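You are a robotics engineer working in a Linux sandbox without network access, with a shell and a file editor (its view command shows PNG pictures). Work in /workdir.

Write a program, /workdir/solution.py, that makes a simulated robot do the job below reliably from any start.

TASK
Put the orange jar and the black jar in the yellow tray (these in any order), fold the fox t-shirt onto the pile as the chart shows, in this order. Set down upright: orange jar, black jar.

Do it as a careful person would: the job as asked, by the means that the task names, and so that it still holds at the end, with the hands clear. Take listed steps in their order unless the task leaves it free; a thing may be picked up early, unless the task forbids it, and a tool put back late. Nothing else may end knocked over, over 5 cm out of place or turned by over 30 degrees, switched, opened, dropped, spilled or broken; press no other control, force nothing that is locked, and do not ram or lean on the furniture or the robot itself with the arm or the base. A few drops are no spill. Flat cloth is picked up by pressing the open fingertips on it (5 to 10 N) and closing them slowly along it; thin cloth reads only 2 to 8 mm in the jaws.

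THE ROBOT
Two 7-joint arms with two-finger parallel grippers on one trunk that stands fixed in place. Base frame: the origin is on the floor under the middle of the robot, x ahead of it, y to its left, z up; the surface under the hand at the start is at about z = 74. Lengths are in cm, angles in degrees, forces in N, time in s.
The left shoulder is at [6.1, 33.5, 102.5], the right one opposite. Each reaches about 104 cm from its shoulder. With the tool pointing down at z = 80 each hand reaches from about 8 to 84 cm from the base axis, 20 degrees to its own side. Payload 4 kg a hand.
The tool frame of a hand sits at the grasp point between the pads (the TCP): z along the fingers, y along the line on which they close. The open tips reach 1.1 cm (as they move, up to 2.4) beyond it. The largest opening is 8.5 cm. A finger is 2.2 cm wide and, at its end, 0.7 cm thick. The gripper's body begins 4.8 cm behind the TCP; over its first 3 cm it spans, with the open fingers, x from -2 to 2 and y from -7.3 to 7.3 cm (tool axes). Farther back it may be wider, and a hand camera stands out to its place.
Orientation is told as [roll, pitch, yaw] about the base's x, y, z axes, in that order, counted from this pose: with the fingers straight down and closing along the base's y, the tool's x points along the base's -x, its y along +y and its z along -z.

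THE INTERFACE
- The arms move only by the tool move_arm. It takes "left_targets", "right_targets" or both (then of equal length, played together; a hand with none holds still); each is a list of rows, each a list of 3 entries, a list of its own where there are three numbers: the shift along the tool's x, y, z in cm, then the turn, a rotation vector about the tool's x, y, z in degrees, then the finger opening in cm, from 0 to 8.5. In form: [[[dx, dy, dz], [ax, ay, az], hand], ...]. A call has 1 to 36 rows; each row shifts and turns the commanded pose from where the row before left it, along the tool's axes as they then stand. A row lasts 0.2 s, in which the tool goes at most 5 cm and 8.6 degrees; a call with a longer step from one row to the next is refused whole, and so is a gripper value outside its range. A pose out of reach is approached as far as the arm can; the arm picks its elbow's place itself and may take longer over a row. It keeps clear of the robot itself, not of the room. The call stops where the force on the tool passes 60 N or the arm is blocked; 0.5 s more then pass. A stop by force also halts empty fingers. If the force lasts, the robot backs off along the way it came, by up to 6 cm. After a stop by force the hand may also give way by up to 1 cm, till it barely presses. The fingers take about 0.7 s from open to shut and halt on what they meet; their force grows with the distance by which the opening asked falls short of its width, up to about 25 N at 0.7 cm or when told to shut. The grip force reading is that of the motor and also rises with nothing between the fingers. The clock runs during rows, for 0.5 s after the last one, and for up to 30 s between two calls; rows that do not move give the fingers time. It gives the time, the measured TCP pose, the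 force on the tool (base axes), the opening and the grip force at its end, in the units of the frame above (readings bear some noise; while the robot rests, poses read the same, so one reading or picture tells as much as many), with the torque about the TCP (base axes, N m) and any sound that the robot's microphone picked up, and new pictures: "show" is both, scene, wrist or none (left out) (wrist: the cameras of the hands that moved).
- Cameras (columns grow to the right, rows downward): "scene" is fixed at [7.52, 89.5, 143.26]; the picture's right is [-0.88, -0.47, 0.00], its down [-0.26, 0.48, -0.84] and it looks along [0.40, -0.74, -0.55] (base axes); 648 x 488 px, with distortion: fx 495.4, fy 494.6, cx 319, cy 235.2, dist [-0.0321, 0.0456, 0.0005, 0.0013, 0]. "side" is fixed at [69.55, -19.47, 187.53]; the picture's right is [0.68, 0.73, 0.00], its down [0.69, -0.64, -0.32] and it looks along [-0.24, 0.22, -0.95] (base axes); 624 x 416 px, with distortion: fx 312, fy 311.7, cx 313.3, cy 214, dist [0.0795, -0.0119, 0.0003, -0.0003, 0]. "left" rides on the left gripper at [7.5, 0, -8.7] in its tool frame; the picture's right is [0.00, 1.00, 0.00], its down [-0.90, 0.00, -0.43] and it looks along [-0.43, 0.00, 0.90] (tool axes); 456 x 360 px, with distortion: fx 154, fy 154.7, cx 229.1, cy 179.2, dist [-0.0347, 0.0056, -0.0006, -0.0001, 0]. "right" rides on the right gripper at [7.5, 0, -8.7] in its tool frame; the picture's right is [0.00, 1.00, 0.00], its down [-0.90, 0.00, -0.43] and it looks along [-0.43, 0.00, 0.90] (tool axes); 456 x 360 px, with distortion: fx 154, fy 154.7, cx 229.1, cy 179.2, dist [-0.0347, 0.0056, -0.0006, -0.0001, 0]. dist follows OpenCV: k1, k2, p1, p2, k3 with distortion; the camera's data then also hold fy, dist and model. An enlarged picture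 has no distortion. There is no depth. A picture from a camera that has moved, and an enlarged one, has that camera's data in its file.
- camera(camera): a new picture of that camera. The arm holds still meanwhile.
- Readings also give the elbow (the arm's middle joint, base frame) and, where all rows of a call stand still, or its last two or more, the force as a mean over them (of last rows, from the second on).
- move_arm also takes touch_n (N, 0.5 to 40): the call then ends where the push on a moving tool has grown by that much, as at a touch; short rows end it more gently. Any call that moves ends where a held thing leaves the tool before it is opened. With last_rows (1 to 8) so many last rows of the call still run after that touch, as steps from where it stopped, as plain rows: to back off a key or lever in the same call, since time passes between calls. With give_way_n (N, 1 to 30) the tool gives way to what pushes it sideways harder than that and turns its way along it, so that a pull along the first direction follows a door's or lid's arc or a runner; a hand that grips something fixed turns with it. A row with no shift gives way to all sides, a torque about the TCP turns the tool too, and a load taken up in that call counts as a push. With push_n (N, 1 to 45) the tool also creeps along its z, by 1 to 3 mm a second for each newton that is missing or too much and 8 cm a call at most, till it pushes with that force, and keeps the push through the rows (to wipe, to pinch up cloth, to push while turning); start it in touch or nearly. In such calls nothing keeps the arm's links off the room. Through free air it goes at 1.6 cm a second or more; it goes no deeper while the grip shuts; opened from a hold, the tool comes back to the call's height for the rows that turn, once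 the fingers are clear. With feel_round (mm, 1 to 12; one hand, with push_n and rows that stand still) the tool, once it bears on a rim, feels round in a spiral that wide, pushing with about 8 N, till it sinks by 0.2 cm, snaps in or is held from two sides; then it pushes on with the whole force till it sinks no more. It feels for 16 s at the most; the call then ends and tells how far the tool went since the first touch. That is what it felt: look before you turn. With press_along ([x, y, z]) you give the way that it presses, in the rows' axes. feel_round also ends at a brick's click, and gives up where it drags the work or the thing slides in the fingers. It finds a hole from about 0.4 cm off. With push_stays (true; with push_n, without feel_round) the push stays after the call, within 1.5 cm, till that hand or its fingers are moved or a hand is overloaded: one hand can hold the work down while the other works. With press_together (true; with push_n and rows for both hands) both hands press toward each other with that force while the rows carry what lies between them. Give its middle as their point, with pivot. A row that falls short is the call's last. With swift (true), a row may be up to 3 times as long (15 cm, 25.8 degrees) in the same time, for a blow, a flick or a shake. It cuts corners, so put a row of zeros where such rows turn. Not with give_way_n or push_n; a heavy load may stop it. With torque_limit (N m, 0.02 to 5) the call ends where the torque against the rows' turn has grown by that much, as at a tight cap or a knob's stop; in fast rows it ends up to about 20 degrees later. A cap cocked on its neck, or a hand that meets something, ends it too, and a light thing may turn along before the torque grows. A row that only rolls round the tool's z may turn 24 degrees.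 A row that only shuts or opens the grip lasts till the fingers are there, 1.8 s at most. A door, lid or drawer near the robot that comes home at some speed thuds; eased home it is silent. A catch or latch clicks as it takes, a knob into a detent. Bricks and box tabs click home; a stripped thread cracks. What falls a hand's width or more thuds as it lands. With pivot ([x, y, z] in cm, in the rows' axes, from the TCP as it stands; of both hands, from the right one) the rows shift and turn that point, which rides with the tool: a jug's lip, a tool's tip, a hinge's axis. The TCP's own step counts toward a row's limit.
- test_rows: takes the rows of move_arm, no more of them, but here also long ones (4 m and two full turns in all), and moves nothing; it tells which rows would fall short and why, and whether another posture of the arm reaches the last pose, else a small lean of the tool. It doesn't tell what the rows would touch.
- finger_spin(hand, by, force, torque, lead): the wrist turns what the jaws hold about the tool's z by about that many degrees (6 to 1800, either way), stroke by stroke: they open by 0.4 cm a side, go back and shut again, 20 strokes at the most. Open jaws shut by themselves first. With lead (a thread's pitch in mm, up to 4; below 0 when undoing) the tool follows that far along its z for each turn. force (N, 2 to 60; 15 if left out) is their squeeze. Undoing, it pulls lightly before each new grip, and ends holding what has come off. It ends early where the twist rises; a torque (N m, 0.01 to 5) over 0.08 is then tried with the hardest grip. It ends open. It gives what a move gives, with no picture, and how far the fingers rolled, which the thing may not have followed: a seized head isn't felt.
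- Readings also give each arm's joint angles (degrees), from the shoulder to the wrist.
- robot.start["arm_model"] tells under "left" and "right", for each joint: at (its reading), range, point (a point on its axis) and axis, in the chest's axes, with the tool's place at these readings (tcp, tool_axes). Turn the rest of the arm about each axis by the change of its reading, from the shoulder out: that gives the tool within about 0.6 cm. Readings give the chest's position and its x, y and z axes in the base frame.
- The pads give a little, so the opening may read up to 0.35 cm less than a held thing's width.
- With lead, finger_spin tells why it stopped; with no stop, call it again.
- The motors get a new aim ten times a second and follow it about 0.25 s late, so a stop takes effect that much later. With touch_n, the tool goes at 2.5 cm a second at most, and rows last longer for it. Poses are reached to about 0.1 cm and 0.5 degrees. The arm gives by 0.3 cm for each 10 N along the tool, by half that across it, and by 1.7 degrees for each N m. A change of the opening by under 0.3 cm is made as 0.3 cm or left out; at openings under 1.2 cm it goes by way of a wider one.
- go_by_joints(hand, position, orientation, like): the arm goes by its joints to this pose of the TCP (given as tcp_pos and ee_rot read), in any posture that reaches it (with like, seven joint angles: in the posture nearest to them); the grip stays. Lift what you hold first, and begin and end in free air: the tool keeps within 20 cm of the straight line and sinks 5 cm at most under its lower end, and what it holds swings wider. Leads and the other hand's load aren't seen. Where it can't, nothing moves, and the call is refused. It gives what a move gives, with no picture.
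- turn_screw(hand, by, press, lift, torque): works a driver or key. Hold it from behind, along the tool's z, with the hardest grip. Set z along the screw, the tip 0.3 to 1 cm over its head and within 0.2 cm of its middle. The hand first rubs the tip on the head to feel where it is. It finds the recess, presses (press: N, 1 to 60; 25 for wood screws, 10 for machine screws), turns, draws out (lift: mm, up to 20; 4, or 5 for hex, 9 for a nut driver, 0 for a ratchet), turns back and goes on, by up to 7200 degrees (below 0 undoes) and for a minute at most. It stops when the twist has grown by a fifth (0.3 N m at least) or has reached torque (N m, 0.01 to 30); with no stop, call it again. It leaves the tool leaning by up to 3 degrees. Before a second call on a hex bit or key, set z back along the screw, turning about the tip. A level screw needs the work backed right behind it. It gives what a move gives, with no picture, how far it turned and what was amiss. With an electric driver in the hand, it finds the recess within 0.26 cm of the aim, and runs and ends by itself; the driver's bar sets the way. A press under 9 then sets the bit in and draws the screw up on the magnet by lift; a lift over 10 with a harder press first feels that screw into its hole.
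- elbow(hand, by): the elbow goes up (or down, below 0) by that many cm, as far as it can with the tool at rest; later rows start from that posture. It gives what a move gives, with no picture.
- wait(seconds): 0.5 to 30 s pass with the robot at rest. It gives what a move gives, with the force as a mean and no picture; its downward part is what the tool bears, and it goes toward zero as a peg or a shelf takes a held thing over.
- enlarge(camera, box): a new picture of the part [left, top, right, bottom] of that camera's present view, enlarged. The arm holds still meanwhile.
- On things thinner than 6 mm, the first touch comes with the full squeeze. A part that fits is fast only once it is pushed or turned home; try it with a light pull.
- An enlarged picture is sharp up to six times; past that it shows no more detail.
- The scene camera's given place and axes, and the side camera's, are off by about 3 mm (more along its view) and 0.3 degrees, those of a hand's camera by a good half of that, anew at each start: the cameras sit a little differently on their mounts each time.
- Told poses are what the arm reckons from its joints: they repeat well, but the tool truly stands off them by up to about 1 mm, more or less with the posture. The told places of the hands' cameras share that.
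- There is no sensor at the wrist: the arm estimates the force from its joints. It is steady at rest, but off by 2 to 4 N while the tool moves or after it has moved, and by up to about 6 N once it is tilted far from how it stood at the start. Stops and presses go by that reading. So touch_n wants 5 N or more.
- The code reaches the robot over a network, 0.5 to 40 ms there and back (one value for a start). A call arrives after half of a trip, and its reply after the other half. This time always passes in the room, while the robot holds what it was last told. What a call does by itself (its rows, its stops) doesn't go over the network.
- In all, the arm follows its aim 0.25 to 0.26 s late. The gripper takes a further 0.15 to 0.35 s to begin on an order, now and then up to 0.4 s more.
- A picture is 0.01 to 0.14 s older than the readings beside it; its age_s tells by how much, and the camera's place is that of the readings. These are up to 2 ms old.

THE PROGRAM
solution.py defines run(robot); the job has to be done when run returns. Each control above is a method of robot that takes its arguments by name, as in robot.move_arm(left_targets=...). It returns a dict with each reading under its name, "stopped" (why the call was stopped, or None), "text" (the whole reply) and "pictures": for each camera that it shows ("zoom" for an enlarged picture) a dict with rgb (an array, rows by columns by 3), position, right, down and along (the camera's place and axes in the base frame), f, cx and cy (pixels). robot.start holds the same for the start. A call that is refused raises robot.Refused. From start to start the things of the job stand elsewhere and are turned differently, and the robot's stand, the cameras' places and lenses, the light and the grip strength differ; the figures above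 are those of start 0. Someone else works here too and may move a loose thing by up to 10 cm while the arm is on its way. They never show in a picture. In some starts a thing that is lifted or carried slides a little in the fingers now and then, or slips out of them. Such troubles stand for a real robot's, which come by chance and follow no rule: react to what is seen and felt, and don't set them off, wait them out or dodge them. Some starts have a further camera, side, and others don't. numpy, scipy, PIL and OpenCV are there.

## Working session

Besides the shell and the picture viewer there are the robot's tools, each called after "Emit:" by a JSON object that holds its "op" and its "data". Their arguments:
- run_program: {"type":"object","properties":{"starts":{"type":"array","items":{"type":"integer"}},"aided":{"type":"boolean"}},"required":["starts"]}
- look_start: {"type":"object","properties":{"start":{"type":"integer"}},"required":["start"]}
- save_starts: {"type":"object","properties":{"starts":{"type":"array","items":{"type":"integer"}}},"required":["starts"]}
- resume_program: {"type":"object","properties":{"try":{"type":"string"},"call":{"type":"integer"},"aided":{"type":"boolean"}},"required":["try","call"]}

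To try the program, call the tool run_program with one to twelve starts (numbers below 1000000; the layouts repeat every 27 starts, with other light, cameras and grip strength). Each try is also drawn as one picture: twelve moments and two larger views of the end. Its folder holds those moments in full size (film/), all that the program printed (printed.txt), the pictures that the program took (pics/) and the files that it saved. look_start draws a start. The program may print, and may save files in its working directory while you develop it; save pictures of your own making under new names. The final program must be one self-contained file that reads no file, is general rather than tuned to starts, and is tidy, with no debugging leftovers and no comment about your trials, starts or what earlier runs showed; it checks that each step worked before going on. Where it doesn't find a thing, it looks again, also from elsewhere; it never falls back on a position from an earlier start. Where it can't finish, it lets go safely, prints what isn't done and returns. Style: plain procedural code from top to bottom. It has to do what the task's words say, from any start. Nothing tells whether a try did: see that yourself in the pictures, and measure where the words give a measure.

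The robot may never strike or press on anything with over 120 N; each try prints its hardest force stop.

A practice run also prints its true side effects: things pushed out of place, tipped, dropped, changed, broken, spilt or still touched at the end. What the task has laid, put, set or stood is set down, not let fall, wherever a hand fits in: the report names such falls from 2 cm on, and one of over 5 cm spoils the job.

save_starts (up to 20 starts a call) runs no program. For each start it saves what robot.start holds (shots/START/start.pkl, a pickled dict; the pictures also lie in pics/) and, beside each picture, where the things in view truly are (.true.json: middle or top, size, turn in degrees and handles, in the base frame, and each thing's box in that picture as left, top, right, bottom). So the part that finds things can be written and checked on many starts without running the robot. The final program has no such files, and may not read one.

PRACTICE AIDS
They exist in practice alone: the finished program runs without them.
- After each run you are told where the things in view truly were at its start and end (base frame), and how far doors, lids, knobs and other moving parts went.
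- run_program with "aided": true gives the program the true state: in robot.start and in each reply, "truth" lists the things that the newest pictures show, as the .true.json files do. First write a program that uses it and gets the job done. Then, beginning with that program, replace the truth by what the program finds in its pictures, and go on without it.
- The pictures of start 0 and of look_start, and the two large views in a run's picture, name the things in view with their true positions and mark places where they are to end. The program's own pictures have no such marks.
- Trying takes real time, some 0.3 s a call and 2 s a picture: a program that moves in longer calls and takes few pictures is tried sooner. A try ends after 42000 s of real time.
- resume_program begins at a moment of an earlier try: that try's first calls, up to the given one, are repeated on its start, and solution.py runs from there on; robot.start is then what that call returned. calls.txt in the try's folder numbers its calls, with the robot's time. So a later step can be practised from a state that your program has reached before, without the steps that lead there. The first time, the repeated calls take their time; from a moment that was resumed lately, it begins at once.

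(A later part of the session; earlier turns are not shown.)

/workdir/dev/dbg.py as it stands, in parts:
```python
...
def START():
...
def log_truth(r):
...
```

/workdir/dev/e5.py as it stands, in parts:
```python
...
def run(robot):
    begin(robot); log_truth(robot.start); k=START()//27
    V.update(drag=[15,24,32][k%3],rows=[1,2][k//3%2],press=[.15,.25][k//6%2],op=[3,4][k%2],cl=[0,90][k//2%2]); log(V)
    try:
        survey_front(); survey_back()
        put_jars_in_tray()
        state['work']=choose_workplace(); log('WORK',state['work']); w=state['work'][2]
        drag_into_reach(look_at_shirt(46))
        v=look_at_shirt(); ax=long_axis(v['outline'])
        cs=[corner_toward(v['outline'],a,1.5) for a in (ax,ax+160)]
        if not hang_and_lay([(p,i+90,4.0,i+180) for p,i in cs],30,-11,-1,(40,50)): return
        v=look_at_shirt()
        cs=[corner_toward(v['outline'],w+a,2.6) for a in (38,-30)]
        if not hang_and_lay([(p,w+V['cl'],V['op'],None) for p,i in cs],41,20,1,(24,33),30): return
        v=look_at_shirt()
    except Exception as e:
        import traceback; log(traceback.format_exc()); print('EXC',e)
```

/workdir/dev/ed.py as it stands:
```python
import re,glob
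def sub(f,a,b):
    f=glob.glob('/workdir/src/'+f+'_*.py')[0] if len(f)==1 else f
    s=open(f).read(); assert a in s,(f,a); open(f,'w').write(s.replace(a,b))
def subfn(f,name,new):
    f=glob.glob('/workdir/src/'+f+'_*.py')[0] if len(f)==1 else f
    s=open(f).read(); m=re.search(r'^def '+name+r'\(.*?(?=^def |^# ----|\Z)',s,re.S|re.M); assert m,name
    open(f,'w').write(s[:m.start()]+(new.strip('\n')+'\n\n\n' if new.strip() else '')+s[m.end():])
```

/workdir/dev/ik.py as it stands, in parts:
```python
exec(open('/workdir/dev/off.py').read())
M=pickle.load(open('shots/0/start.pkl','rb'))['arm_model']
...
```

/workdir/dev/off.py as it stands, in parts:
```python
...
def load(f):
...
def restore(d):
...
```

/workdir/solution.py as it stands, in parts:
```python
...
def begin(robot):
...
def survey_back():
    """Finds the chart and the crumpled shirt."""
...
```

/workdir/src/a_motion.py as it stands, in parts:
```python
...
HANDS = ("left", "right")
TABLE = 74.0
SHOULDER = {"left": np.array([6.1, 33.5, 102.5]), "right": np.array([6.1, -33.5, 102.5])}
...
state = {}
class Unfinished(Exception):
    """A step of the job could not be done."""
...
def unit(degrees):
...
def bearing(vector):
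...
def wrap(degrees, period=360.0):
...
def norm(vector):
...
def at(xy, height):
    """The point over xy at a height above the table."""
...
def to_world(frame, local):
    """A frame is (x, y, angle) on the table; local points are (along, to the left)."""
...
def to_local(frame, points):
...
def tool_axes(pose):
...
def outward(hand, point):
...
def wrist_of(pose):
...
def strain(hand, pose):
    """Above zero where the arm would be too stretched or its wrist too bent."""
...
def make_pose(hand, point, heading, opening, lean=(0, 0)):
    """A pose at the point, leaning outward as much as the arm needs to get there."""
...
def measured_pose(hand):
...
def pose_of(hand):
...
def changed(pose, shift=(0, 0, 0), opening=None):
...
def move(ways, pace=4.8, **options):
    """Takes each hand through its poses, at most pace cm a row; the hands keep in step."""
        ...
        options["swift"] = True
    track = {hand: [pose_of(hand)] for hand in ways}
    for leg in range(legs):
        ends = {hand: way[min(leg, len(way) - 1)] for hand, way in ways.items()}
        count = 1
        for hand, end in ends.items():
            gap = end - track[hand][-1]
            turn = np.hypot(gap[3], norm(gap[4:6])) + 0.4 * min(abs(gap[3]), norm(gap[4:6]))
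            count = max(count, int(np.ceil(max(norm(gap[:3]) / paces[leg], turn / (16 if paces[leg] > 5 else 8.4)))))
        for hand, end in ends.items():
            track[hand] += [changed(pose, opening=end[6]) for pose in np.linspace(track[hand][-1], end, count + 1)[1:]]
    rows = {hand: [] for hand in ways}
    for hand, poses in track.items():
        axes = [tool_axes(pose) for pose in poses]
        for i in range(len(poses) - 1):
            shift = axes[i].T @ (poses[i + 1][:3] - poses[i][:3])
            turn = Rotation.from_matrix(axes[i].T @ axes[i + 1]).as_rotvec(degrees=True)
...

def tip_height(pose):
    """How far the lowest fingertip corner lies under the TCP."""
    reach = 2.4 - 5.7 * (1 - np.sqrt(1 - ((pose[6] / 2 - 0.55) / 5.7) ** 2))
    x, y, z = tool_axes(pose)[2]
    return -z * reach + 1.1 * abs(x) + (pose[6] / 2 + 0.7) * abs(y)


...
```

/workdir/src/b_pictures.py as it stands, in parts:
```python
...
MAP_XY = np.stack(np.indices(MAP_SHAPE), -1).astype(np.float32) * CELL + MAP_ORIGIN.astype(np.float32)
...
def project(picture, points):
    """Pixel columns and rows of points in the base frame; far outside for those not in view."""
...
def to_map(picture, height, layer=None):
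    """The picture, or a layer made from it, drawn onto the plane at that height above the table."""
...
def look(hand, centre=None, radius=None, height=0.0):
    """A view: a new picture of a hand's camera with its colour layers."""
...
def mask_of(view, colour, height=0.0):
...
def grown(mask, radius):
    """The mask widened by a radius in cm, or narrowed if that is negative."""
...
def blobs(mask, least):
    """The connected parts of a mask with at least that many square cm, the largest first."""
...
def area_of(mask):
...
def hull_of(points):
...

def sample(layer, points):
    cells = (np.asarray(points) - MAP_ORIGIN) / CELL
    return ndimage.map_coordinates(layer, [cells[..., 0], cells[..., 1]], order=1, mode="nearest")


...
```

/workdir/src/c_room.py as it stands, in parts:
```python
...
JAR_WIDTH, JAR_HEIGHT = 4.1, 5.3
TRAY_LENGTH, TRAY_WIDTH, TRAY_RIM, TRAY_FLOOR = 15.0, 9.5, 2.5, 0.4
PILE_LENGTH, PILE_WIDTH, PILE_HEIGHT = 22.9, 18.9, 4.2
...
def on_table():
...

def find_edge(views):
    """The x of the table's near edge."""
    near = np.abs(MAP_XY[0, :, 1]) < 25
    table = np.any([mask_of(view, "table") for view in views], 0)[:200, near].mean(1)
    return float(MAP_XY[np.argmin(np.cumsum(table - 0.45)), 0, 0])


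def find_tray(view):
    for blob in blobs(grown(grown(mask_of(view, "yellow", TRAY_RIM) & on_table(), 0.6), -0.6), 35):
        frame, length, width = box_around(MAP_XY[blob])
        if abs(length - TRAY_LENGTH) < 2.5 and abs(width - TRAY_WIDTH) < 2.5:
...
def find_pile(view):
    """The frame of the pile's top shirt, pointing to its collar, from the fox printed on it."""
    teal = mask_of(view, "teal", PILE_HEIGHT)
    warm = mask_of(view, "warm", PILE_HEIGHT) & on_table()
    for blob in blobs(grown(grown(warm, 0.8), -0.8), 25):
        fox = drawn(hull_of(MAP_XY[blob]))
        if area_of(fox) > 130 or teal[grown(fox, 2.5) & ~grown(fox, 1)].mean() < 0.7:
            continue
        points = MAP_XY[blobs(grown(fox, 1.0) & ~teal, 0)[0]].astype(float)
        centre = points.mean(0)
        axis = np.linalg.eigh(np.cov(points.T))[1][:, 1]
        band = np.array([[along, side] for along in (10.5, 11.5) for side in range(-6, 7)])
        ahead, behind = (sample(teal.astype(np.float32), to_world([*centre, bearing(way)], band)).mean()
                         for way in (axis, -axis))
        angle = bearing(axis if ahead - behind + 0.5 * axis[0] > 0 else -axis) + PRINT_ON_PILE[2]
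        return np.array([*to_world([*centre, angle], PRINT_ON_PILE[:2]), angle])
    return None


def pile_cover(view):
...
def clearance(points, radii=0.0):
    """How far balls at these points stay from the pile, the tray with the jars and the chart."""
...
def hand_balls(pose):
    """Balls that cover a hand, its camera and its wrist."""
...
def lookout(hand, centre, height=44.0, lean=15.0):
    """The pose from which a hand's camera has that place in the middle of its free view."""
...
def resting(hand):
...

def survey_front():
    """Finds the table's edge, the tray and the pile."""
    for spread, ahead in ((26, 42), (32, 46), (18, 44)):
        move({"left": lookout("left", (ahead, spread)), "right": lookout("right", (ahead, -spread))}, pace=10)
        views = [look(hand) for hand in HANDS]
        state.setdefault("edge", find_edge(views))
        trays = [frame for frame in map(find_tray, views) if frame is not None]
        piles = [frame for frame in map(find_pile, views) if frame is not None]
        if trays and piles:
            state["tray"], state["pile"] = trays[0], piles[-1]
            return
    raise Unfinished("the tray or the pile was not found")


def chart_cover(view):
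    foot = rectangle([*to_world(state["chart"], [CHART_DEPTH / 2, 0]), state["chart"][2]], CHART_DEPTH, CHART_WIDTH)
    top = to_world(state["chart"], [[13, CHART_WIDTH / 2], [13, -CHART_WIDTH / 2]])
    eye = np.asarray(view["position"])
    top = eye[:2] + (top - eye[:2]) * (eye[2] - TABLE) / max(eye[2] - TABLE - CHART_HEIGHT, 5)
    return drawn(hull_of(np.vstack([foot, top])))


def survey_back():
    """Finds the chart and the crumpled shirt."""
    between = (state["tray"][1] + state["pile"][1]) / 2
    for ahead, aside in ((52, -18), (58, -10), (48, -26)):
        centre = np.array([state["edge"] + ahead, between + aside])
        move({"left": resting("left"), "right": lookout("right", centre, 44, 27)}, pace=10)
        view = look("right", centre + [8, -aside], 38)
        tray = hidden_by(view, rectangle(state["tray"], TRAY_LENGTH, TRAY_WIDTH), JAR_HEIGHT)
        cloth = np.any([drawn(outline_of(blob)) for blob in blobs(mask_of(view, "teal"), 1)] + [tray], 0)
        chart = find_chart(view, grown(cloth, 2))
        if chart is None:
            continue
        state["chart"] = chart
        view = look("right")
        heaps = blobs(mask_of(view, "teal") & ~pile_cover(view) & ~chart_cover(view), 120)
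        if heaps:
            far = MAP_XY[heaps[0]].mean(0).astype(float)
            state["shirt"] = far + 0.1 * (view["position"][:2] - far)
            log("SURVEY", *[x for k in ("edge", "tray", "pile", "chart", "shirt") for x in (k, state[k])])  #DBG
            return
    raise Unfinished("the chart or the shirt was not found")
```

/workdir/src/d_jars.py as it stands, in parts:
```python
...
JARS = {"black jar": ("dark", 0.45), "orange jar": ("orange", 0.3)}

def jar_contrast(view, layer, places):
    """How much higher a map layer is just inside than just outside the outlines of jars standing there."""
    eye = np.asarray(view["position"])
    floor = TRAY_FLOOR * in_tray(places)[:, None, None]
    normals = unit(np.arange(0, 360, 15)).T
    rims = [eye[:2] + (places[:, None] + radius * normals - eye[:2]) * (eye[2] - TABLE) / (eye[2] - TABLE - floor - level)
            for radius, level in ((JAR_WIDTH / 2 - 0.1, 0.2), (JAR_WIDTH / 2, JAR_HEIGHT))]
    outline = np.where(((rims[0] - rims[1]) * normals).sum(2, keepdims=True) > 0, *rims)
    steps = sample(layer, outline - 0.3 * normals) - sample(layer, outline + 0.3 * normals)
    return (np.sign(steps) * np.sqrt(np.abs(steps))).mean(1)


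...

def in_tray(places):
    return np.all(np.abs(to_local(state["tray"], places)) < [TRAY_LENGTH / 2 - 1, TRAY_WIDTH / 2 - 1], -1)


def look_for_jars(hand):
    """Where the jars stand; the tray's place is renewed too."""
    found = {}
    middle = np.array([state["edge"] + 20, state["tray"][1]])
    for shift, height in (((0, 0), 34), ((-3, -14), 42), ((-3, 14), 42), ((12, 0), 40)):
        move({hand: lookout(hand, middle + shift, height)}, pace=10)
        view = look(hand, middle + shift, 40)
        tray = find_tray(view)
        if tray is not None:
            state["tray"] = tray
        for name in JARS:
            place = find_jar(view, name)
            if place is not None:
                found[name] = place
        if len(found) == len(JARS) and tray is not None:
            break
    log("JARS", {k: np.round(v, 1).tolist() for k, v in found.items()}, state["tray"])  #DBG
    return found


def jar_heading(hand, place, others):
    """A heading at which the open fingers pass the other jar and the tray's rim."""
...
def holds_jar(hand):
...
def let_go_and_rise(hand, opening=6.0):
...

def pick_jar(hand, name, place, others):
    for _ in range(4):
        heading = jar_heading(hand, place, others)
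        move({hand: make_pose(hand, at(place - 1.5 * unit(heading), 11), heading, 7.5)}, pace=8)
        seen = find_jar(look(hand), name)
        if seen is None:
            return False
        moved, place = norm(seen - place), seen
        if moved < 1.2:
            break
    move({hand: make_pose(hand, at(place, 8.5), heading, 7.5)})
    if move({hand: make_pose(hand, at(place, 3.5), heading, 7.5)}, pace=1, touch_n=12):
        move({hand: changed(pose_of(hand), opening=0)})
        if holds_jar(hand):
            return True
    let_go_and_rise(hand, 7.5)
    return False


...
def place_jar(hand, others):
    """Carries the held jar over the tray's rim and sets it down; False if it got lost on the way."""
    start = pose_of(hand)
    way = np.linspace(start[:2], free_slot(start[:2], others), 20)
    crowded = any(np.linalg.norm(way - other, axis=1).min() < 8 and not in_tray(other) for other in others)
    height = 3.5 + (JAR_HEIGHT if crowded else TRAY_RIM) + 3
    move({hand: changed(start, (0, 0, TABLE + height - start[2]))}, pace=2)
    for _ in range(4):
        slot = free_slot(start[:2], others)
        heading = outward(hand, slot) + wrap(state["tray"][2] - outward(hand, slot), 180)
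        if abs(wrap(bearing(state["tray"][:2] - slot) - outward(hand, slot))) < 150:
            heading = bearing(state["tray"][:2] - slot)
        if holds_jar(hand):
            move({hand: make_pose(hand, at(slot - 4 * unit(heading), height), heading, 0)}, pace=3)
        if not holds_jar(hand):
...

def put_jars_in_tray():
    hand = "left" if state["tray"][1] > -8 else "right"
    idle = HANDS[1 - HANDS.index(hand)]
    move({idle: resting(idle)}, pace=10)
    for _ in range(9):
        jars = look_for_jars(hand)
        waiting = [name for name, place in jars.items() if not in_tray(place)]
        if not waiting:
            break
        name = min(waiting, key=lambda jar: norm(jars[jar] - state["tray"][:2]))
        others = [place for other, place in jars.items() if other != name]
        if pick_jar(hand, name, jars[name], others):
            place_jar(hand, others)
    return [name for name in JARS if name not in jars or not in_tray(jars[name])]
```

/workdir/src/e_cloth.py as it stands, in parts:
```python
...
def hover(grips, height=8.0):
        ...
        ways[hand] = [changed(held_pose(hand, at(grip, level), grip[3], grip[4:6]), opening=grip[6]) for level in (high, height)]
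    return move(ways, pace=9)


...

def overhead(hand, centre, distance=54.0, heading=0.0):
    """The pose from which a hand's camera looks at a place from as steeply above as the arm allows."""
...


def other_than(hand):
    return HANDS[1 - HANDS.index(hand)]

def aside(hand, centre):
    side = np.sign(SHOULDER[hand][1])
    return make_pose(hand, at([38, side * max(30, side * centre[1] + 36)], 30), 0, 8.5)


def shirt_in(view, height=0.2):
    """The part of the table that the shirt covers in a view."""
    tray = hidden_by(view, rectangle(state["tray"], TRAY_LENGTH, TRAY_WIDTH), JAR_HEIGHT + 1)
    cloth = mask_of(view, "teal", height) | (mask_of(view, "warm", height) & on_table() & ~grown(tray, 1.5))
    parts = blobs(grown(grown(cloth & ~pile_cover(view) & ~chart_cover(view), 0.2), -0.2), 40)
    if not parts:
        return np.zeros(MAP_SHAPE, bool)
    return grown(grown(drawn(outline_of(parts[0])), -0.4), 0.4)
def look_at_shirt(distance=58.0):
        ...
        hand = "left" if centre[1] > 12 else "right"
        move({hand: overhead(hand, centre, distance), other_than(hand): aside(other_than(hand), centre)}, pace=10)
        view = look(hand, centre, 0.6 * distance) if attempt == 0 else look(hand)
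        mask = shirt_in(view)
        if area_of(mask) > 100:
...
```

```bash
cd /workdir; cat > tmp/p.py <<'E'
exec(open('dev/ed.py').read())
sub('a','''            count = max(count, int(np.ceil(max(norm(gap[:3]) / paces[leg], turn / (16 if paces[leg] > 5 else 8.4)))))''',
'''            roll = abs(gap[3] - outward(hand, wrist_of(end)) + outward(hand, wrist_of(track[hand][-1])))
            count = max(count, int(np.ceil(max(norm(gap[:3]) / paces[leg], turn / (12 if paces[leg] > 5 else 8.4), roll / 10.5))))''')
sub('a','def tip_height(pose):','''def swivel_of(hand):
    """How far the elbow has swung sideways about the line from the shoulder to the wrist."""
    line = wrist_of(measured_pose(hand)) - SHOULDER[hand]
    side = np.append(unit(bearing(line) + 90), 0)
    elbow = np.asarray(state["reading"][hand + "_elbow"]) - SHOULDER[hand]
    return abs(bearing([elbow @ np.cross(line / norm(line), side), elbow @ side]))


def go_upright(hand, pose):
    """Takes a hand to a pose in free air, in the posture with the elbow up and ahead."""
    side = 1 if hand == "right" else -1
    ahead = outward(hand, wrist_of(pose))
    angles = Rotation.from_matrix(tool_axes(pose) * [-1, 1, -1]).as_euler("xyz", degrees=True)
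    try:
        state["reading"] = state["robot"].go_by_joints(
            hand=hand, position=pose[:3].tolist(), orientation=angles.tolist(),
            like=[side * ahead, 25, 0, 75, 0, 85, side * float(wrap(pose[3] - ahead))])
        state["aim"][hand] = measured_pose(hand)
    except state["robot"].Refused:
        move({hand: pose})
    log("  go_upright", hand, state["reading"][hand + "_joint angles"])  #DBG


def raise_elbow(hand):
    if swivel_of(hand) > 17:
        try:
            state["reading"] = state["robot"].elbow(hand=hand, by=20)
        except state["robot"].Refused:
            return
        if norm(measured_pose(hand)[:3] - pose_of(hand)[:3]) > 0.22:
            state["aim"][hand] = measured_pose(hand)
        log("  elbow", hand, state["reading"][hand + "_joint angles"])  #DBG


def travel(ways):
    """Moves empty hands through free air and keeps their elbows up, away from the walls and from each other."""
    for hand in ways:
        if abs(state["reading"][hand + "_joint angles"][2]) > 60 and pose_of(hand)[2] > TABLE + 20:
            go_upright(hand, pose_of(hand))
        raise_elbow(hand)
    arrived = move(ways, pace=9)
    for hand in ways:
        raise_elbow(hand)
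    return arrived


def other_than(hand):
    return HANDS[1 - HANDS.index(hand)]


def tip_height(pose):''')
subfn('e','other_than',''); subfn('e','aside',''); subfn('e','overhead','')
subfn('c','lookout','''
def overhead(hand, centre, distance, heading=0.0, lean=(0, 0)):
    """The pose from which a hand's camera looks at a place, leaning outward as much as the arm needs."""
    for extra in range(0, 60, 2):
        pose = np.array([0, 0, 0, heading, *(lean + extra * unit(outward(hand, centre))), 8.5])
        pose[:3] = at(centre, 0) - tool_axes(pose) @ [7.5 - 0.05 * distance, 0, distance - 8.7]
        if strain(hand, pose) <= 0 and ("chart" not in state or clearance(*hand_balls(pose)).min() > 3):
            break
    return pose
''')
subfn('c','resting','''
def aside(hand, centre):
    """A pose in which a hand leaves room for the other one's work at a place."""
    side = np.sign(SHOULDER[hand][1])
    point = at([50, side * max(18, side * centre[1] + 34)], 28)
    return make_pose(hand, point, np.clip(pose_of(hand)[3], -70, 70), pose_of(hand)[6])


def look_down(hand, centre, distance, radius=None, heading=0.0, lean=(0, 0)):
    travel({hand: overhead(hand, centre, distance, heading, lean), other_than(hand): aside(other_than(hand), centre)})
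    return look(hand) if radius is None else look(hand, centre, radius)
''')
subfn('c','survey_front','''
def survey_front():
    """Finds the table's edge, the tray and the pile."""
    for hand in HANDS:
        go_upright(hand, make_pose(hand, at([48, 0.6 * SHOULDER[hand][1]], 37), 90, 8.5))
    for lean in (12, 34, -12, 24, 0):
        travel({"left": make_pose("left", at([46, 20 + lean / 3], 40), 90, 8.5, (0, lean)),
                "right": make_pose("right", at([46, -22 - lean / 3], 40), 90, 8.5, (0, -lean))})
        views = [look(hand) for hand in HANDS]
        state.setdefault("edge", find_edge(views))
        for name, find in (("tray", find_tray), ("pile", find_pile)):
            frames = [frame for frame in map(find, views) if frame is not None]
            if frames:
                state.setdefault(name, frames[0])
        if "tray" in state and "pile" in state:
            return
    raise Unfinished("the tray or the pile was not found")


def look_at_pile():
    """Renews the pile's place from close above."""
    for distance in (40, 52):
        pile = find_pile(look_down("right", state["pile"][:2] + [3, 0], distance, 0.55 * distance))
        log("PILE", pile)  #DBG
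        if pile is not None and norm(pile[:2] - state["pile"][:2]) < 15:
            state["pile"] = pile
            return
''')
sub('c','''        move({"left": resting("left"), "right": lookout("right", centre, 44, 27)}, pace=10)
''','''        travel({"left": aside("left", centre), "right": overhead("right", centre, 57, 0, (20, 0))})
''')
sub('c','''        if area_of(fox) > 130 or teal[grown(fox, 2.5) & ~grown(fox, 1)].mean() < 0.7:
''','''        ring = grown(fox, 2.5) & ~grown(fox, 1)
        if area_of(fox) > 130 or teal[ring].mean() < 0.7 or not mask_of(view, "seen", PILE_HEIGHT)[ring].all():
''')
subfn('c','find_edge','''
def find_edge(views):
    """The x of the table's near edge."""
    edges = []
    for view in views:
        near = np.abs(MAP_XY[0, :, 1] - view["position"][1]) < 8
        table = mask_of(view, "table")[:200, near].mean(1)
        edges.append(MAP_XY[np.argmin(np.cumsum(table - 0.2)), 0, 0])
    return float(max(edges))
''')
sub('e','''        move({hand: overhead(hand, centre, distance), other_than(hand): aside(other_than(hand), centre)}, pace=10)
        view = look(hand, centre, 0.6 * distance) if attempt == 0 else look(hand)
''','''        view = look_down(hand, centre, distance, 0.6 * distance if attempt == 0 else None)
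''')
sub('e','return move(ways, pace=9)','return travel(ways)')
s=open('src/d_jars.py').read()
i=s.index('def jar_contrast'); j=s.index('def in_tray')
s=s[:i]+'''def outline_contrast(layer, outline, normals):
    """How much higher a map layer is just inside than just outside each of these outlines."""
    steps = sample(layer, outline - 0.3 * normals) - sample(layer, outline + 0.3 * normals)
    return (np.sign(steps) * np.sqrt(np.abs(steps))).mean(-1)


def jar_outline(view, place, axis):
    """Points and normals round the patch of table that a jar hides: standing, or lying along the bearing given."""
    along = np.array([0.0, 0.0, 1.0]) if axis is None else np.append(unit(axis), 0)
    across = np.append(unit((axis or 0) + 90), 0)
    ring = unit(np.arange(0, 360, 20)).T @ np.array([across, np.cross(along, across)]) * (JAR_WIDTH / 2 - 0.05)
    middle = at(place, (JAR_HEIGHT if axis is None else JAR_WIDTH) / 2 + TRAY_FLOOR * in_tray(place))
    rays = np.vstack([middle + ring + end * along * JAR_HEIGHT / 2 for end in (-1, 1)]) - view["position"]
    hull = hull_of(view["position"][:2] + rays[:, :2] * (TABLE - view["position"][2]) / rays[:, 2:])
    points = evenly_round(hull, 28)
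    tangents = np.roll(points, -1, 0) - np.roll(points, 1, 0)
    return points, tangents[:, ::-1] * [1, -1] / np.linalg.norm(tangents, axis=1, keepdims=True)


def find_jar(view, name):
    """The middle of a jar on the table or in the tray, and the bearing along which it lies (None if it stands)."""
    colour, least = JARS[name]
    layer = to_map(view, 0, view[colour])
    free = on_table() & (to_local(state["chart"], MAP_XY)[..., 0] < 0) & ~pile_cover(view)
    free &= ~grown(grown(mask_of(view, "teal", JAR_HEIGHT / 2), -1.0), 3) & grown(mask_of(view, "seen"), -2.4)
    share = cv2.blur(mask_of(view, colour, JAR_HEIGHT / 2).astype(np.float32), (21, 21))

    def fitted(place, axis):
        for step, count in ((0.4, 9), (0.1, 7)):
            shifts = step * (np.indices((count, count)).reshape(2, -1).T - count // 2)
            outline, normals = jar_outline(view, place, axis)
            contrast = outline_contrast(layer, outline + shifts[:, None], normals)
            place = place + shifts[contrast >= contrast.max() - 0.01].mean(0)
        return contrast.max(), place, axis

    peaks = [blob & (share > 0.9 * share[blob].max()) for blob in blobs((share > 0.15) & free, 1)]
    fits = [fitted(MAP_XY[peak].mean(0).astype(float), axis) for peak in peaks for axis in [None, *range(0, 180, 10)]]
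    contrast, place, axis = max(fits, key=lambda fit: fit[0], default=(0, None, None))
    log("   jar", name, place, axis, contrast, sorted(round(float(f[0]), 2) for f in fits if (f[2] is None) != (axis is None))[-1:])  #DBG
    return (place, axis) if contrast > least else (None, None)


'''+s[j:]
open('src/d_jars.py','w').write(s)
sub('b','def sample(layer, points):','''def evenly_round(polygon, count):
    closed = np.vstack([polygon, polygon[:1]])
    way = np.append(0, np.cumsum(np.linalg.norm(np.diff(closed, axis=0), axis=1)))
    return np.column_stack([np.interp(np.arange(count) * way[-1] / count, way, part) for part in closed.T])


def sample(layer, points):''')
subfn('d','look_for_jars','''
def look_for_jars(hand):
    """Where the jars are, and which of them seem to lie on their side; the tray's place is renewed too."""
    places, tipped = {}, {}
    middle = np.array([state["edge"] + 24, state["tray"][1]])
    for shift, distance in (((0, 0), 44), ((0, -16), 48), ((0, 16), 48), ((12, 0), 48), ((0, -32), 48), ((0, 32), 48)):
        view = look_down(hand, middle + shift, distance, 30, heading=90)
        tray = find_tray(view)
        if tray is not None:
            state["tray"] = tray
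        for name in JARS.keys() - places.keys():
            place, axis = find_jar(view, name)
            if place is not None:
                places[name], tipped[name] = place, axis is not None
        if len(places) == len(JARS):
            break
    log("JARS", {k: np.round(v, 1).tolist() for k, v in places.items()}, tipped, state["tray"])  #DBG
    return places, tipped
''')
subfn('d','pick_jar','''
def grip_jar(hand, place, heading, height, opening):
    move({hand: make_pose(hand, at(place, 8.5), heading, opening)})
    if move({hand: make_pose(hand, at(place, height + TRAY_FLOOR * in_tray(place)), heading, opening)}, pace=1, touch_n=12):
        move({hand: changed(pose_of(hand), opening=0)})
        if holds_jar(hand):
            return True
    let_go_and_rise(hand, opening)
    return False


def pick_jar(hand, name, place, others):
    for _ in range(4):
        heading = jar_heading(hand, place, others)
        travel({hand: make_pose(hand, at(place - 1.5 * unit(heading), 11), heading, 7.5)})
        seen, axis = find_jar(look(hand), name)
        if seen is None or axis is not None:
            return False
        moved, place = norm(seen - place), seen
        if moved < 1.2:
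            break
    return grip_jar(hand, place, heading, 3.5, 7.5)


def lid_bearing(view, name, place, axis):
    """The bearing of a lying jar's lid, which is its wider end."""
    across = np.arange(-3, 3, 0.02)
    widths = []
    for end in (1, -1):
        points = [[at(to_world([*place, axis], [end * along, side]), JAR_WIDTH / 2) for side in across] for along in (1.6, 1.8, 2.0)]
        profile = cv2.remap(view[JARS[name][0]], project(view, points).astype(np.float32), None, cv2.INTER_LINEAR).mean(0)
        slope = ndimage.gaussian_filter1d(profile, 3, order=1)
        widths.append(across[np.argmin(slope * (across > 1.6))] - across[np.argmax(slope * (across < -1.6))])
    log("   lid", axis, np.array(widths))  #DBG
    return axis if widths[0] > widths[1] else axis + 180


def stand_jar_up(hand, name, place, others):
    """Lays a tipped jar across the arm's reach on a free spot, takes it aslant and turns it onto its foot.

    Returns False if a close look shows that the jar is standing after all.
    """
    view = look_down(hand, place, 24, 8, heading=outward(hand, place) + 90)
    place, axis = find_jar(view, name)
    if axis is None:
        return place is None
    heading = outward(hand, place) + 45 + wrap(axis - outward(hand, place) - 45, 180)
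    lid_side = np.sign(unit(lid_bearing(view, name, place, axis)) @ unit(heading))
    spots = [SHOULDER[hand][:2] + reach * unit(angle) for reach in (38, 44, 50) for angle in range(-60, 31, 10)]
    spot = max(spots, key=lambda spot: -0.05 * norm(spot - place) + min(
        [16, clearance(at(spot, 0)), 2 * (spot[0] - state["edge"])] + [norm(spot - other) - 2 for other in others]))
    if not grip_jar(hand, place, heading, 2.6, 6.5):
        return True
    across = outward(hand, spot) + 90
    lean = unit(across) * (-40 if lid_side > 0 else 50)
    steps = [([make_pose(hand, at(place, 9), heading, 0), make_pose(hand, at(spot, 9), across, 0),
               make_pose(hand, at(spot, 4), across, 0)], {"pace": 3}),
             (make_pose(hand, at(spot, 2.6), across, 0), {"pace": 0.4, "touch_n": 7}),
             ([make_pose(hand, at(spot, 2.6), across, 5.2), make_pose(hand, at(spot, 2.75), across, 5.2, lean / 2),
               make_pose(hand, at(spot, 2.6), across, 5.2, lean), make_pose(hand, at(spot, 2.6), across, 0, lean)], {}),
             ([make_pose(hand, at(spot, 5), across, 0, lean),
               make_pose(hand, at(spot, 5), across, 0, lean + 90 * lid_side * unit(across))], {"pace": 2}),
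             (make_pose(hand, at(spot, 2.6), across, 0, lean + 90 * lid_side * unit(across)), {"pace": 0.4, "touch_n": 7})]
    for way, options in steps:
        if holds_jar(hand):
            move({hand: way}, **options)
    let_go_and_rise(hand, 7.5)
    return True
''')
sub('d','''    height = 3.5 + (JAR_HEIGHT if crowded else TRAY_RIM) + 3
''','''    height = 3.5 + (JAR_HEIGHT if crowded else TRAY_RIM) + 2.3
''')
subfn('d','put_jars_in_tray','''
def put_jars_in_tray():
    """Returns the jars that do not stand in the tray in the end."""
    hand = "left" if state["tray"][1] > -8 else "right"
    for _ in range(12):
        places, tipped = look_for_jars(hand)
        waiting = [name for name in places if tipped[name] or not in_tray(places[name])]
        if not waiting:
            break
        name = min(waiting, key=lambda jar: norm(places[jar] - state["tray"][:2]))
        others = [place for other, place in places.items() if other != name]
        if tipped[name] and stand_jar_up(hand, name, places[name], others):
            continue
        if not in_tray(places[name]) and pick_jar(hand, name, places[name], others):
            place_jar(hand, others)
    return [name for name in JARS if name not in places or name in waiting]
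''')
E
python tmp/p.py; cat > dev/t2.py <<'E'
exec(open('/workdir/dev/off.py').read())
for d in sorted(sum([glob.glob('runs/'+a+'*') for a in sys.argv[1:]],[])):
    if not restore(d): continue
    out=[d[5:]]
    log=lambda *a: out.append(f'{a[1][0]}{"S" if a[3] is None else "L"}{a[4]:.2f}/{a[5][0]}'.replace('0.','.')) if a[4]>.25 else 0
    for f in sorted(glob.glob(d+'/p*jar*.pkl'))[:11]:
        if 'place' in f: continue
        v=load(f); out.append('|'+os.path.basename(f)[1:5].replace('_','')); t=time.time(); [find_jar(v,n) for n in JARS]
    print(*out,round(time.time()-t,1))
E
python dev/t2.py 008 009_start324 009_start530 007_start4 007_start24
```

```text
007_start24 |04l bS.61/.57 oS.32/.26 |05l bS.70/.62 oS.62/.53 |06l bS.77/.53 oS.59/.4 |07l bL.25/.05 |08p bS.80/.68 oS.60/.36 |09l bS.63/.56 oS.28/.18 |10l bS.71/.63 oS.63/.54 |11l bS.78/.53 oS.59/.39 |12l bL.28/.18 |13p bS.79/.68 oS.61/.37 |14l bS.64/.56 oS.29/.22 0.3
007_start4 |04l bL.56/.52 oS.61/.46 |05l bS.72/.66 oS.62/.53 |06l bS.78/.53 oS.55/.38 |07l bS.57/.57 |08p bL.57/.23 oS.60/.37 |09l bL.57/.51 oS.61/.46 |10l bS.71/.65 oS.62/.54 |11l bS.79/.53 oS.55/.38 |12l bS.56/.55 |13p bL.64/.23 oS.62/.4 |14l bL.57/.51 oS.62/.46 0.3
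008_start122 |05l bS.69/.56 oS.64/.43 |06p bS.82/.67 |08l bS.85/.84 oS.63/.43 |09p bL.69/.66 oS.63/.38 |11l bS.86/.85 oS.47/.37 0.3
008_start31 |05l bS.72/.59 oS.64/.47 |06p bS.87/.67 |08l bS.94/.9 oS.65/.47 |09p bL.60/.17 oS.65/.4 |11l bS.92/.87 oS.48/.44 0.3
008_start35 |05l bS.83/.55 oS.63/.4 |06p bS.87/.58 oS.65/.41 |08l bS.93/.84 oS.64/.41 |09p bL.64/.58 oS.64/.37 |10p bS.78/.73 oS.62/.37 |11p bS.64/.62 oS.60/.36 |13l bS.93/.82 oS.47/.4 0.3
008_start36 |05l bS.92/.65 oS.66/.38 |06p bS.74/.64 oS.66/.39 |08l bS.92/.66 oS.48/.4 |09p bL.64/.44 oS.56/.42 |10p bL.40/.22 |12l bS.90/.9 oS.48/.39 0.3
008_start38 |05l bS.78/.56 oS.64/.48 |06p bS.85/.6 oL.55/.53 |08l bS.91/.9 oS.64/.49 |09p bL.36/.32 oS.63/.38 |11l bS.91/.89 oS.48/.41 0.3
008_start39 |05l bS.78/.55 oS.58/.37 |06p bS.78/.55 |08l bS.91/.84 oS.58/.38 |09p oS.58/.35 |11l bS.90/.83 oS.46/.4 0.3
008_start44 |05l bS.91/.67 oS.67/.38 |06p bL.43/.25 |08l bS.94/.88 oS.67/.39 |09p bL.27/.15 oS.65/.38 |11l bS.93/.87 oS.49/.37 0.3
008_start45 |05l bS.76/.59 oS.63/.46 |06p |08l bS.94/.86 oS.64/.47 |09p bL.28/.2 oS.62/.37 |11l bS.93/.85 oS.46/.41 0.3
008_start46 |05l bS.81/.57 oS.63/.39 |06p oL.26/.03 |08l bS.92/.83 oS.64/.39 |09p bL.26/.17 oS.65/.38 |10l bS.90/.84 oS.64/.39 |11p bL.26/.15 oS.64/.36 |13l bS.90/.83 oS.48/.41 0.3
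008_start47 |05l bS.70/.55 oS.61/.42 |06p bL.29/.16 |08l bS.92/.89 oS.61/.41 |09p bL.30/.14 oS.64/.39 |11l bS.90/.88 oS.47/.38 0.4
008_start51 |05l bS.61/.59 oS.63/.44 |06p bL.47/.25 |08l bS.94/.86 oS.64/.46 |09p bL.31/.14 oS.61/.35 |10l bS.94/.87 oL.65/.45 |11p bL.33/.27 oL.65/.27 |12p bL.34/.11 oL.62/.31 |13l bS.94/.89 oL.66/.45 |14p bL.33/.27 oL.65/.35 |15p bL.34/.13 oL.64/.33 0.3
008_start53 |05l bS.80/.59 oS.64/.42 |06p bS.89/.63 |08l bS1.00/.91 oS.63/.43 |09p bL.51/.2 oS.64/.39 |11l bS.99/.88 oS.48/.37 0.3
009_start324 |05l bS.84/.61 oS.64/.39 |06p bS.90/.65 |07l bL.94/.62 oS.64/.4 |08p bL.85/.67 |09p bL.78/.66 |11l bL.85/.49 oS.64/.4 |12p bL.30/.25 oS.63/.37 |14l bL.86/.48 oS.50/.43 0.3
009_start530 |05l bS.89/.65 oS.64/.38 |06p bS.87/.65 |07l bS.85/.63 oS.64/.38 |08p bL.34/.18 |10l bS.88/.8 oS.64/.38 |11p oS.62/.36 |13l bS.87/.79 oS.48/.39 0.3
```

```bash
cd /workdir; cat > tmp/p.py <<'E'
exec(open('dev/ed.py').read())
sub('d','''    share = cv2.blur(mask_of(view, colour, JAR_HEIGHT / 2).astype(np.float32), (21, 21))
''','''    raised = to_map(view, JAR_HEIGHT / 2, view[colour])
    spot = (cv2.GaussianBlur(raised, (0, 0), 7) - cv2.GaussianBlur(raised, (0, 0), 12)) * free * grown(raised > 0, 1.5)
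''')
sub('d','''    peaks = [blob & (share > 0.9 * share[blob].max()) for blob in blobs((share > 0.15) & free, 1)]
    fits = [fitted(MAP_XY[peak].mean(0).astype(float), axis) for peak in peaks for axis in [None, *range(0, 180, 10)]]
''','''    peaks = (spot > 0) & (spot == cv2.dilate(spot, np.ones((9, 9))))
    guesses = MAP_XY[peaks][np.argsort(-spot[peaks])[:5]].astype(float)
    fits = [fitted(guess, axis) for guess in guesses for axis in [None, *range(0, 180, 10)]]
''')
E
python tmp/p.py; python dev/t2.py 008 009_start324 009_start530 007_start4 | sed 's/ oS[^ ]*//g'
```

```text
007_start4 |04l bL.56/.38 |05l bS.71/.66 |06l bS.78/.53 |07l bS.56/.56 |08p bS.91/.64 |09l bL.57/.38 |10l bS.67/.65 |11l bS.79/.53 |12l bS.56/.55 |13p bS.91/.64 |14l bL.57/.38 0.6
008_start122 |05l bS.69/.55 |06p bS.82/.66 |08l bS.86/.84 |09p bL.68/.65 |11l bS.86/.85 0.5
008_start31 |05l bS.71/.59 |06p bS.87/.67 |08l bS.93/.9 |09p bL.60/.26 |11l bS.92/.87 0.5
008_start35 |05l bS.83/.55 |06p bS.88/.58 |08l bS.93/.84 |09p bL.63/.58 |10p bS.78/.73 |11p bS.65/.62 |13l bS.93/.82 0.5
008_start36 |05l bS.92/.65 |06p bS.97/.7 |08l bS.92/.66 |09p bS1.07/.82 |10p bS.90/.65 |12l bS.90/.9 0.5
008_start38 |05l bS.78/.55 |06p bS.74/.6 oL.55/.53 |08l bS.91/.9 |09p bL.38/.33 |11l bS.90/.88 0.5
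008_start39 |05l bS.78/.55 |06p bS.67/.54 |08l bS.91/.84 |09p bL.27/.26 |11l bS.91/.83 0.5
008_start44 |05l bS.91/.67 |06p bS.87/.68 |08l bS.94/.88 |09p bL.32/.28 |11l bS.94/.87 0.5
008_start45 |05l bS.76/.6 |06p bS.86/.66 |08l bS.94/.88 |09p bL.31/.26 |11l bS.93/.86 0.4
008_start46 |05l bS.81/.57 |06p bS.84/.72 oL.26/.13 |08l bS.93/.83 |09p bL.34/.28 |10l bS.90/.83 |11p bL.33/.31 |13l bS.89/.83 0.4
008_start47 |05l bS.69/.55 |06p bS.93/.71 |08l bS.91/.89 |09p bS.32/.3 |11l bS.90/.88 0.4
008_start51 |05l bS.60/.59 |06p bS.89/.67 |08l bS.93/.86 |09p bL.34/.32 |10l bS.95/.87 oL.66/.37 |11p bL.33/.27 oL.65/.37 |12p bL.36/.29 oL.62/.26 |13l bS.94/.88 oL.66/.45 |14p bL.33/.27 oL.65/.36 |15p bL.36/.3 oL.63/.28 0.5
008_start53 |05l bS.80/.59 |06p bS.89/.62 |08l bS1.00/.91 |09p bL.47/.22 |11l bS.98/.89 0.4
009_start324 |05l bS.84/.61 |06p bS.90/.64 |07l bL.95/.62 |08p bL.85/.67 |09p bL.78/.67 |11l bL.85/.53 |12p bL.33/.26 |14l bL.86/.48 0.6
009_start530 |05l bS.88/.65 |06p bS.85/.63 |07l bS.84/.63 |08p bS.79/.59 |10l bS.88/.8 |11p bL.27/.27 |13l bS.86/.81 0.5
```

```bash
cd /workdir; cat > tmp/p.py <<'E'
exec(open('dev/ed.py').read())
sub('d','view = look_down(hand, place, 24, 8, heading=outward(hand, place) + 90)','view = look_down(hand, place, 24, 8, outward(hand, place) + 90, -15 * unit(outward(hand, place)))')
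E
python tmp/p.py; cat > dev/e6.py <<'E'
V={}
def run(robot):
    begin(robot); log_truth(robot.start); rng=np.random.default_rng(START())
    try:
        survey_front(); look_at_pile(); survey_back()
        for name in JARS:
            P,_=look_for_jars('left'); p=P[name]
            if not pick_jar('left',name,p,[q for n,q in P.items() if n!=name]): continue
            hd=rng.choice([-1,1])*rng.uniform(60,110); q=p+[3,0]
            if name=='orange jar' and START()%2: q=state['tray'][:2]; hd=state['tray'][2]-180*rng.integers(2)
            move({'left':[changed(pose_of('left'),(0,0,9)),make_pose('left',at(q,12),hd,0,62*unit(hd)),make_pose('left',at(q,3.8),hd,0,62*unit(hd))]},pace=3)
            let_go_and_rise('left'); log('TIPPED',name,'lid',hd+180)
        r=put_jars_in_tray(); log('LEFT',r); look_for_jars('left')
    except Exception as e:
        import traceback; log(traceback.format_exc()); print('EXC',e)
E
cat src/[a-z]_*.py dev/dbg.py dev/e6.py > solution.py
```

```text
(no output)
```

Emit:
{"op": "run_program", "data": {"starts": [9,14,24,21,4,35], "aided": true}}

```text
start 9: the program ran to its end; ended at 26 s after 14 calls; force stops 0; side effects: none; picture: runs/011_start9/film.png
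truly, at the start (base frame, cm): orange jar middle [36.5, 15.8, 76.6], turned -111.0 degrees; jar tray top [53.9, 15.8, 74.4], turned -78.0 degrees; black jar middle [39.5, 5.6, 76.6], turned -91.0 degrees; fox t-shirt middle [66.0, -67.3, 77.6], its own corners (two of the hem, then the upper outer ends) [[58.1, -67.0, 74.2], [65.3, -66.2, 74.2], [70.5, -76.7, 74.1], [60.8, -58.8, 74.1]], the middle of its top edge [74.2, -68.8, 74.5], 19% lying open; yellow tray middle [53.9, 15.8, 75.2], turned -78.0 degrees
truly, at the end (base frame, cm): orange jar middle [36.5, 15.8, 76.6], turned -111.0 degrees; jar tray top [53.9, 15.8, 74.4], turned -78.0 degrees; black jar middle [39.5, 5.6, 76.6], turned -91.0 degrees; fox t-shirt middle [66.0, -67.3, 77.6], its own corners (two of the hem, then the upper outer ends) [[58.1, -67.0, 74.2], [65.3, -66.2, 74.2], [70.5, -76.7, 74.1], [60.8, -58.8, 74.1]], the middle of its top edge [74.2, -68.8, 74.5], 19% lying open; yellow tray middle [53.9, 15.8, 75.2], turned -78.0 degrees; folded shirt middle [43.0, -72.1, 77.1], turned -84.0 degrees; folded shirt middle [44.1, -71.2, 75.0], turned -87.0 degrees
EXC 'int' object is not callable

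start 14: the program ran to its end; ended at 12 s after 8 calls; force stops 0; side effects: none; picture: runs/011_start14/film.png
truly, at the start (base frame, cm): orange jar middle [40.4, 58.6, 76.6], turned -80.0 degrees; jar tray top [56.9, 51.0, 74.4], turned -86.0 degrees; black jar middle [46.1, 52.2, 76.6], turned -102.0 degrees; fox t-shirt middle [70.7, -23.5, 77.6], its own corners (two of the hem, then the upper outer ends) [[62.8, -23.4, 74.2], [70.0, -22.4, 74.2], [75.3, -32.8, 74.1], [65.3, -15.1, 74.1]], the middle of its top edge [78.9, -24.9, 74.5], 19% lying open; yellow tray middle [56.9, 51.0, 75.2], turned -86.0 degrees; folded shirt middle [44.5, -17.5, 77.1], turned -75.0 degrees; folded shirt middle [45.5, -16.2, 75.0], turned -78.0 degrees
truly, at the end (base frame, cm): orange jar middle [40.4, 58.6, 76.6], turned -80.0 degrees; jar tray top [56.9, 51.0, 74.4], turned -86.0 degrees; black jar middle [46.1, 52.2, 76.6], turned -102.0 degrees; fox t-shirt middle [70.7, -23.5, 77.6], its own corners (two of the hem, then the upper outer ends) [[62.8, -23.4, 74.2], [70.0, -22.4, 74.2], [75.3, -32.8, 74.1], [65.3, -15.1, 74.1]], the middle of its top edge [78.9, -24.9, 74.5], 19% lying open; folded shirt middle [44.5, -17.5, 77.1], turned -75.0 degrees; folded shirt middle [45.5, -16.2, 75.0], turned -78.0 degrees; yellow tray middle [56.9, 51.0, 75.2], turned -86.0 degrees
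EXC 'int' object is not callable

start 24: the program ran to its end; ended at 24 s after 14 calls; force stops 0; side effects: none; picture: runs/011_start24/film.png
truly, at the start (base frame, cm): orange jar middle [29.0, 33.0, 76.6], turned -98.0 degrees; jar tray top [51.7, 18.7, 74.4], turned -99.0 degrees; black jar middle [32.1, 25.2, 76.6], turned -82.0 degrees; fox t-shirt middle [64.8, -49.0, 77.6], its own corners (two of the hem, then the upper outer ends) [[56.9, -49.4, 74.2], [64.0, -47.9, 74.2], [70.0, -57.9, 74.1], [58.8, -41.0, 74.1]], the middle of its top edge [73.1, -49.7, 74.5], 20% lying open; yellow tray middle [51.7, 18.7, 75.2], turned -99.0 degrees; folded shirt middle [37.0, -41.7, 77.1], turned -65.0 degrees; folding chart middle [79.7, -9.3, 87.3], turned -98.0 degrees; folded shirt middle [37.7, -41.1, 75.0], turned -67.0 degrees
truly, at the end (base frame, cm): orange jar middle [29.0, 33.0, 76.6], turned -98.0 degrees; jar tray top [51.7, 18.7, 74.4], turned -99.0 degrees; black jar middle [32.1, 25.2, 76.6], turned -82.0 degrees; fox t-shirt middle [64.8, -49.0, 77.6], its own corners (two of the hem, then the upper outer ends) [[56.9, -49.4, 74.2], [64.0, -47.9, 74.2], [70.0, -57.9, 74.1], [58.8, -41.0, 74.1]], the middle of its top edge [73.1, -49.7, 74.5], 20% lying open; yellow tray middle [51.7, 18.7, 75.2], turned -99.0 degrees; folded shirt middle [37.0, -41.7, 77.1], turned -65.0 degrees; folded shirt middle [37.7, -41.1, 75.0], turned -67.0 degrees; folding chart middle [79.7, -9.3, 87.3], turned -98.0 degrees
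EXC 'int' object is not callable

start 21: the program ran to its end; ended at 20 s after 8 calls; force stops 0; side effects: none; picture: runs/011_start21/film.png
truly, at the start (base frame, cm): orange jar middle [33.5, 34.8, 76.6], turned -93.0 degrees; jar tray top [55.3, 34.1, 74.4], turned -71.0 degrees; black jar middle [38.8, 26.0, 76.6], turned -110.0 degrees; fox t-shirt middle [70.5, -51.0, 77.6], its own corners (two of the hem, then the upper outer ends) [[62.6, -50.3, 74.2], [69.9, -49.9, 74.2], [74.4, -60.7, 74.1], [65.8, -42.3, 74.1]], the middle of its top edge [78.6, -53.0, 74.5], 20% lying open; yellow tray middle [55.3, 34.1, 75.2], turned -71.0 degrees; folded shirt middle [41.0, -40.4, 77.1], turned -68.0 degrees; folded shirt middle [41.7, -39.6, 75.0], turned -70.0 degrees
truly, at the end (base frame, cm): orange jar middle [33.5, 34.8, 76.6], turned -93.0 degrees; jar tray top [55.3, 34.1, 74.4], turned -71.0 degrees; black jar middle [38.8, 26.0, 76.6], turned -110.0 degrees; fox t-shirt middle [70.5, -51.0, 77.6], its own corners (two of the hem, then the upper outer ends) [[62.6, -50.3, 74.2], [69.9, -49.9, 74.2], [74.4, -60.7, 74.1], [65.8, -42.3, 74.1]], the middle of its top edge [78.6, -53.0, 74.5], 20% lying open; folded shirt middle [41.0, -40.4, 77.1], turned -68.0 degrees; folded shirt middle [41.7, -39.6, 75.0], turned -70.0 degrees; yellow tray middle [55.3, 34.1, 75.2], turned -71.0 degrees
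EXC 'int' object is not callable

start 4: the program ran to its end; ended at 31 s after 14 calls; force stops 0; side effects: none; picture: runs/011_start4/film.png
truly, at the start (base frame, cm): orange jar middle [35.5, 18.4, 76.6], turned -84.0 degrees; jar tray top [57.6, 5.1, 74.4], turned -110.0 degrees; black jar middle [39.9, 10.0, 76.6], turned -59.0 degrees; fox t-shirt middle [70.7, -67.5, 77.6], its own corners (two of the hem, then the upper outer ends) [[62.8, -67.3, 74.2], [70.0, -66.4, 74.2], [75.3, -76.8, 74.1], [65.4, -59.1, 74.1]], the middle of its top edge [78.9, -68.9, 74.5], 19% lying open; folded shirt middle [40.0, -69.8, 77.1], turned -96.0 degrees; folding chart middle [81.7, -32.1, 87.3], turned -92.0 degrees; folded shirt middle [41.0, -70.1, 75.0], turned -99.0 degrees; yellow tray middle [57.6, 5.1, 75.2], turned -110.0 degrees
truly, at the end (base frame, cm): orange jar middle [35.5, 18.4, 76.6], turned -84.0 degrees; jar tray top [57.6, 5.1, 74.4], turned -110.0 degrees; black jar middle [39.9, 10.0, 76.6], turned -59.0 degrees; fox t-shirt middle [70.7, -67.5, 77.6], its own corners (two of the hem, then the upper outer ends) [[62.8, -67.3, 74.2], [70.0, -66.4, 74.2], [75.3, -76.8, 74.1], [65.4, -59.1, 74.1]], the middle of its top edge [78.9, -68.9, 74.5], 19% lying open; folded shirt middle [40.0, -69.8, 77.1], turned -96.0 degrees; folded shirt middle [41.0, -70.1, 75.0], turned -99.0 degrees; yellow tray middle [57.6, 5.1, 75.2], turned -110.0 degrees
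EXC 'int' object is not callable

start 35: the program ran to its end; ended at 11 s after 8 calls; force stops 0; side effects: none; picture: runs/011_start35/film.png
truly, at the start (base frame, cm): orange jar middle [41.3, 57.2, 76.6], turned -80.0 degrees; jar tray top [57.6, 55.0, 74.4], turned -71.0 degrees; black jar middle [43.8, 48.6, 76.6], turned -93.0 degrees; fox t-shirt middle [73.7, -29.8, 77.6], its own corners (two of the hem, then the upper outer ends) [[66.3, -27.0, 74.2], [73.4, -28.5, 74.2], [74.9, -40.1, 74.1], [71.5, -20.1, 74.1]], the middle of its top edge [81.0, -33.8, 74.5], 20% lying open; folded shirt middle [46.1, -18.1, 77.1], turned -100.0 degrees; folded shirt middle [47.1, -18.3, 75.0], turned -103.0 degrees; yellow tray middle [57.6, 55.0, 75.2], turned -71.0 degrees
truly, at the end (base frame, cm): orange jar middle [41.3, 57.2, 76.6], turned -80.0 degrees; jar tray top [57.6, 55.0, 74.4], turned -71.0 degrees; black jar middle [43.8, 48.6, 76.6], turned -93.0 degrees; fox t-shirt middle [73.7, -29.8, 77.6], its own corners (two of the hem, then the upper outer ends) [[66.3, -27.0, 74.2], [73.4, -28.5, 74.2], [74.9, -40.1, 74.1], [71.5, -20.1, 74.1]], the middle of its top edge [81.0, -33.8, 74.5], 20% lying open; folded shirt middle [46.1, -18.1, 77.1], turned -100.0 degrees; folded shirt middle [47.1, -18.3, 75.0], turned -103.0 degrees
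EXC 'int' object is not callable
```

```bash
cd /workdir; for d in runs/011*; do echo $d; grep -h "SURVEY\|TIPPED\|  lid\|LEFT\|blocked\|Error\|left the" $d/log.txt | cut -d' ' -f2- | cut -c1-150; done; python dev/elb.py 011 6; python dev/mon.py 6 266 $(for d in runs/011*; do ls $d/p*look_down.jpg | tail -1; done)
```

```text
runs/011_start14
'int' object is not callable
runs/011_start21
'int' object is not callable
runs/011_start24
'int' object is not callable
runs/011_start35
'int' object is not callable
runs/011_start4
'int' object is not callable
runs/011_start9
'int' object is not callable
0.1 011_start21 20.0 r [46, -26, 114, 90] [38, -40, 105, 0, 0, 0] [-1, 4, 13, 101, -1, 75, 14]
-0.1 011_start24 24.3 r [46, -18, 114, 90] [35, -41, 105, 0, 0, 0] [-6, -1, 9, 106, 0, 74, 16]
-1.0 011_start24 21.6 r [46, -33, 114, 90] [46, -18, 114, 90, 0, 12] [6, 13, -7, 76, -10, 88, 77]
-1.2 011_start4 27.8 r [46, -33, 114, 90] [46, -18, 114, 90, 0, 12] [7, 13, -7, 75, -10, 89, 77]
-1.2 011_start9 22.6 r [46, -33, 114, 90] [46, -18, 114, 90, 0, 12] [7, 13, -6, 75, -10, 89, 76]
-2.6 011_start21 17.4 r None [46, -26, 114, 90, 0, -12] [14, 15, -5, 73, 12, 96, 72]
```

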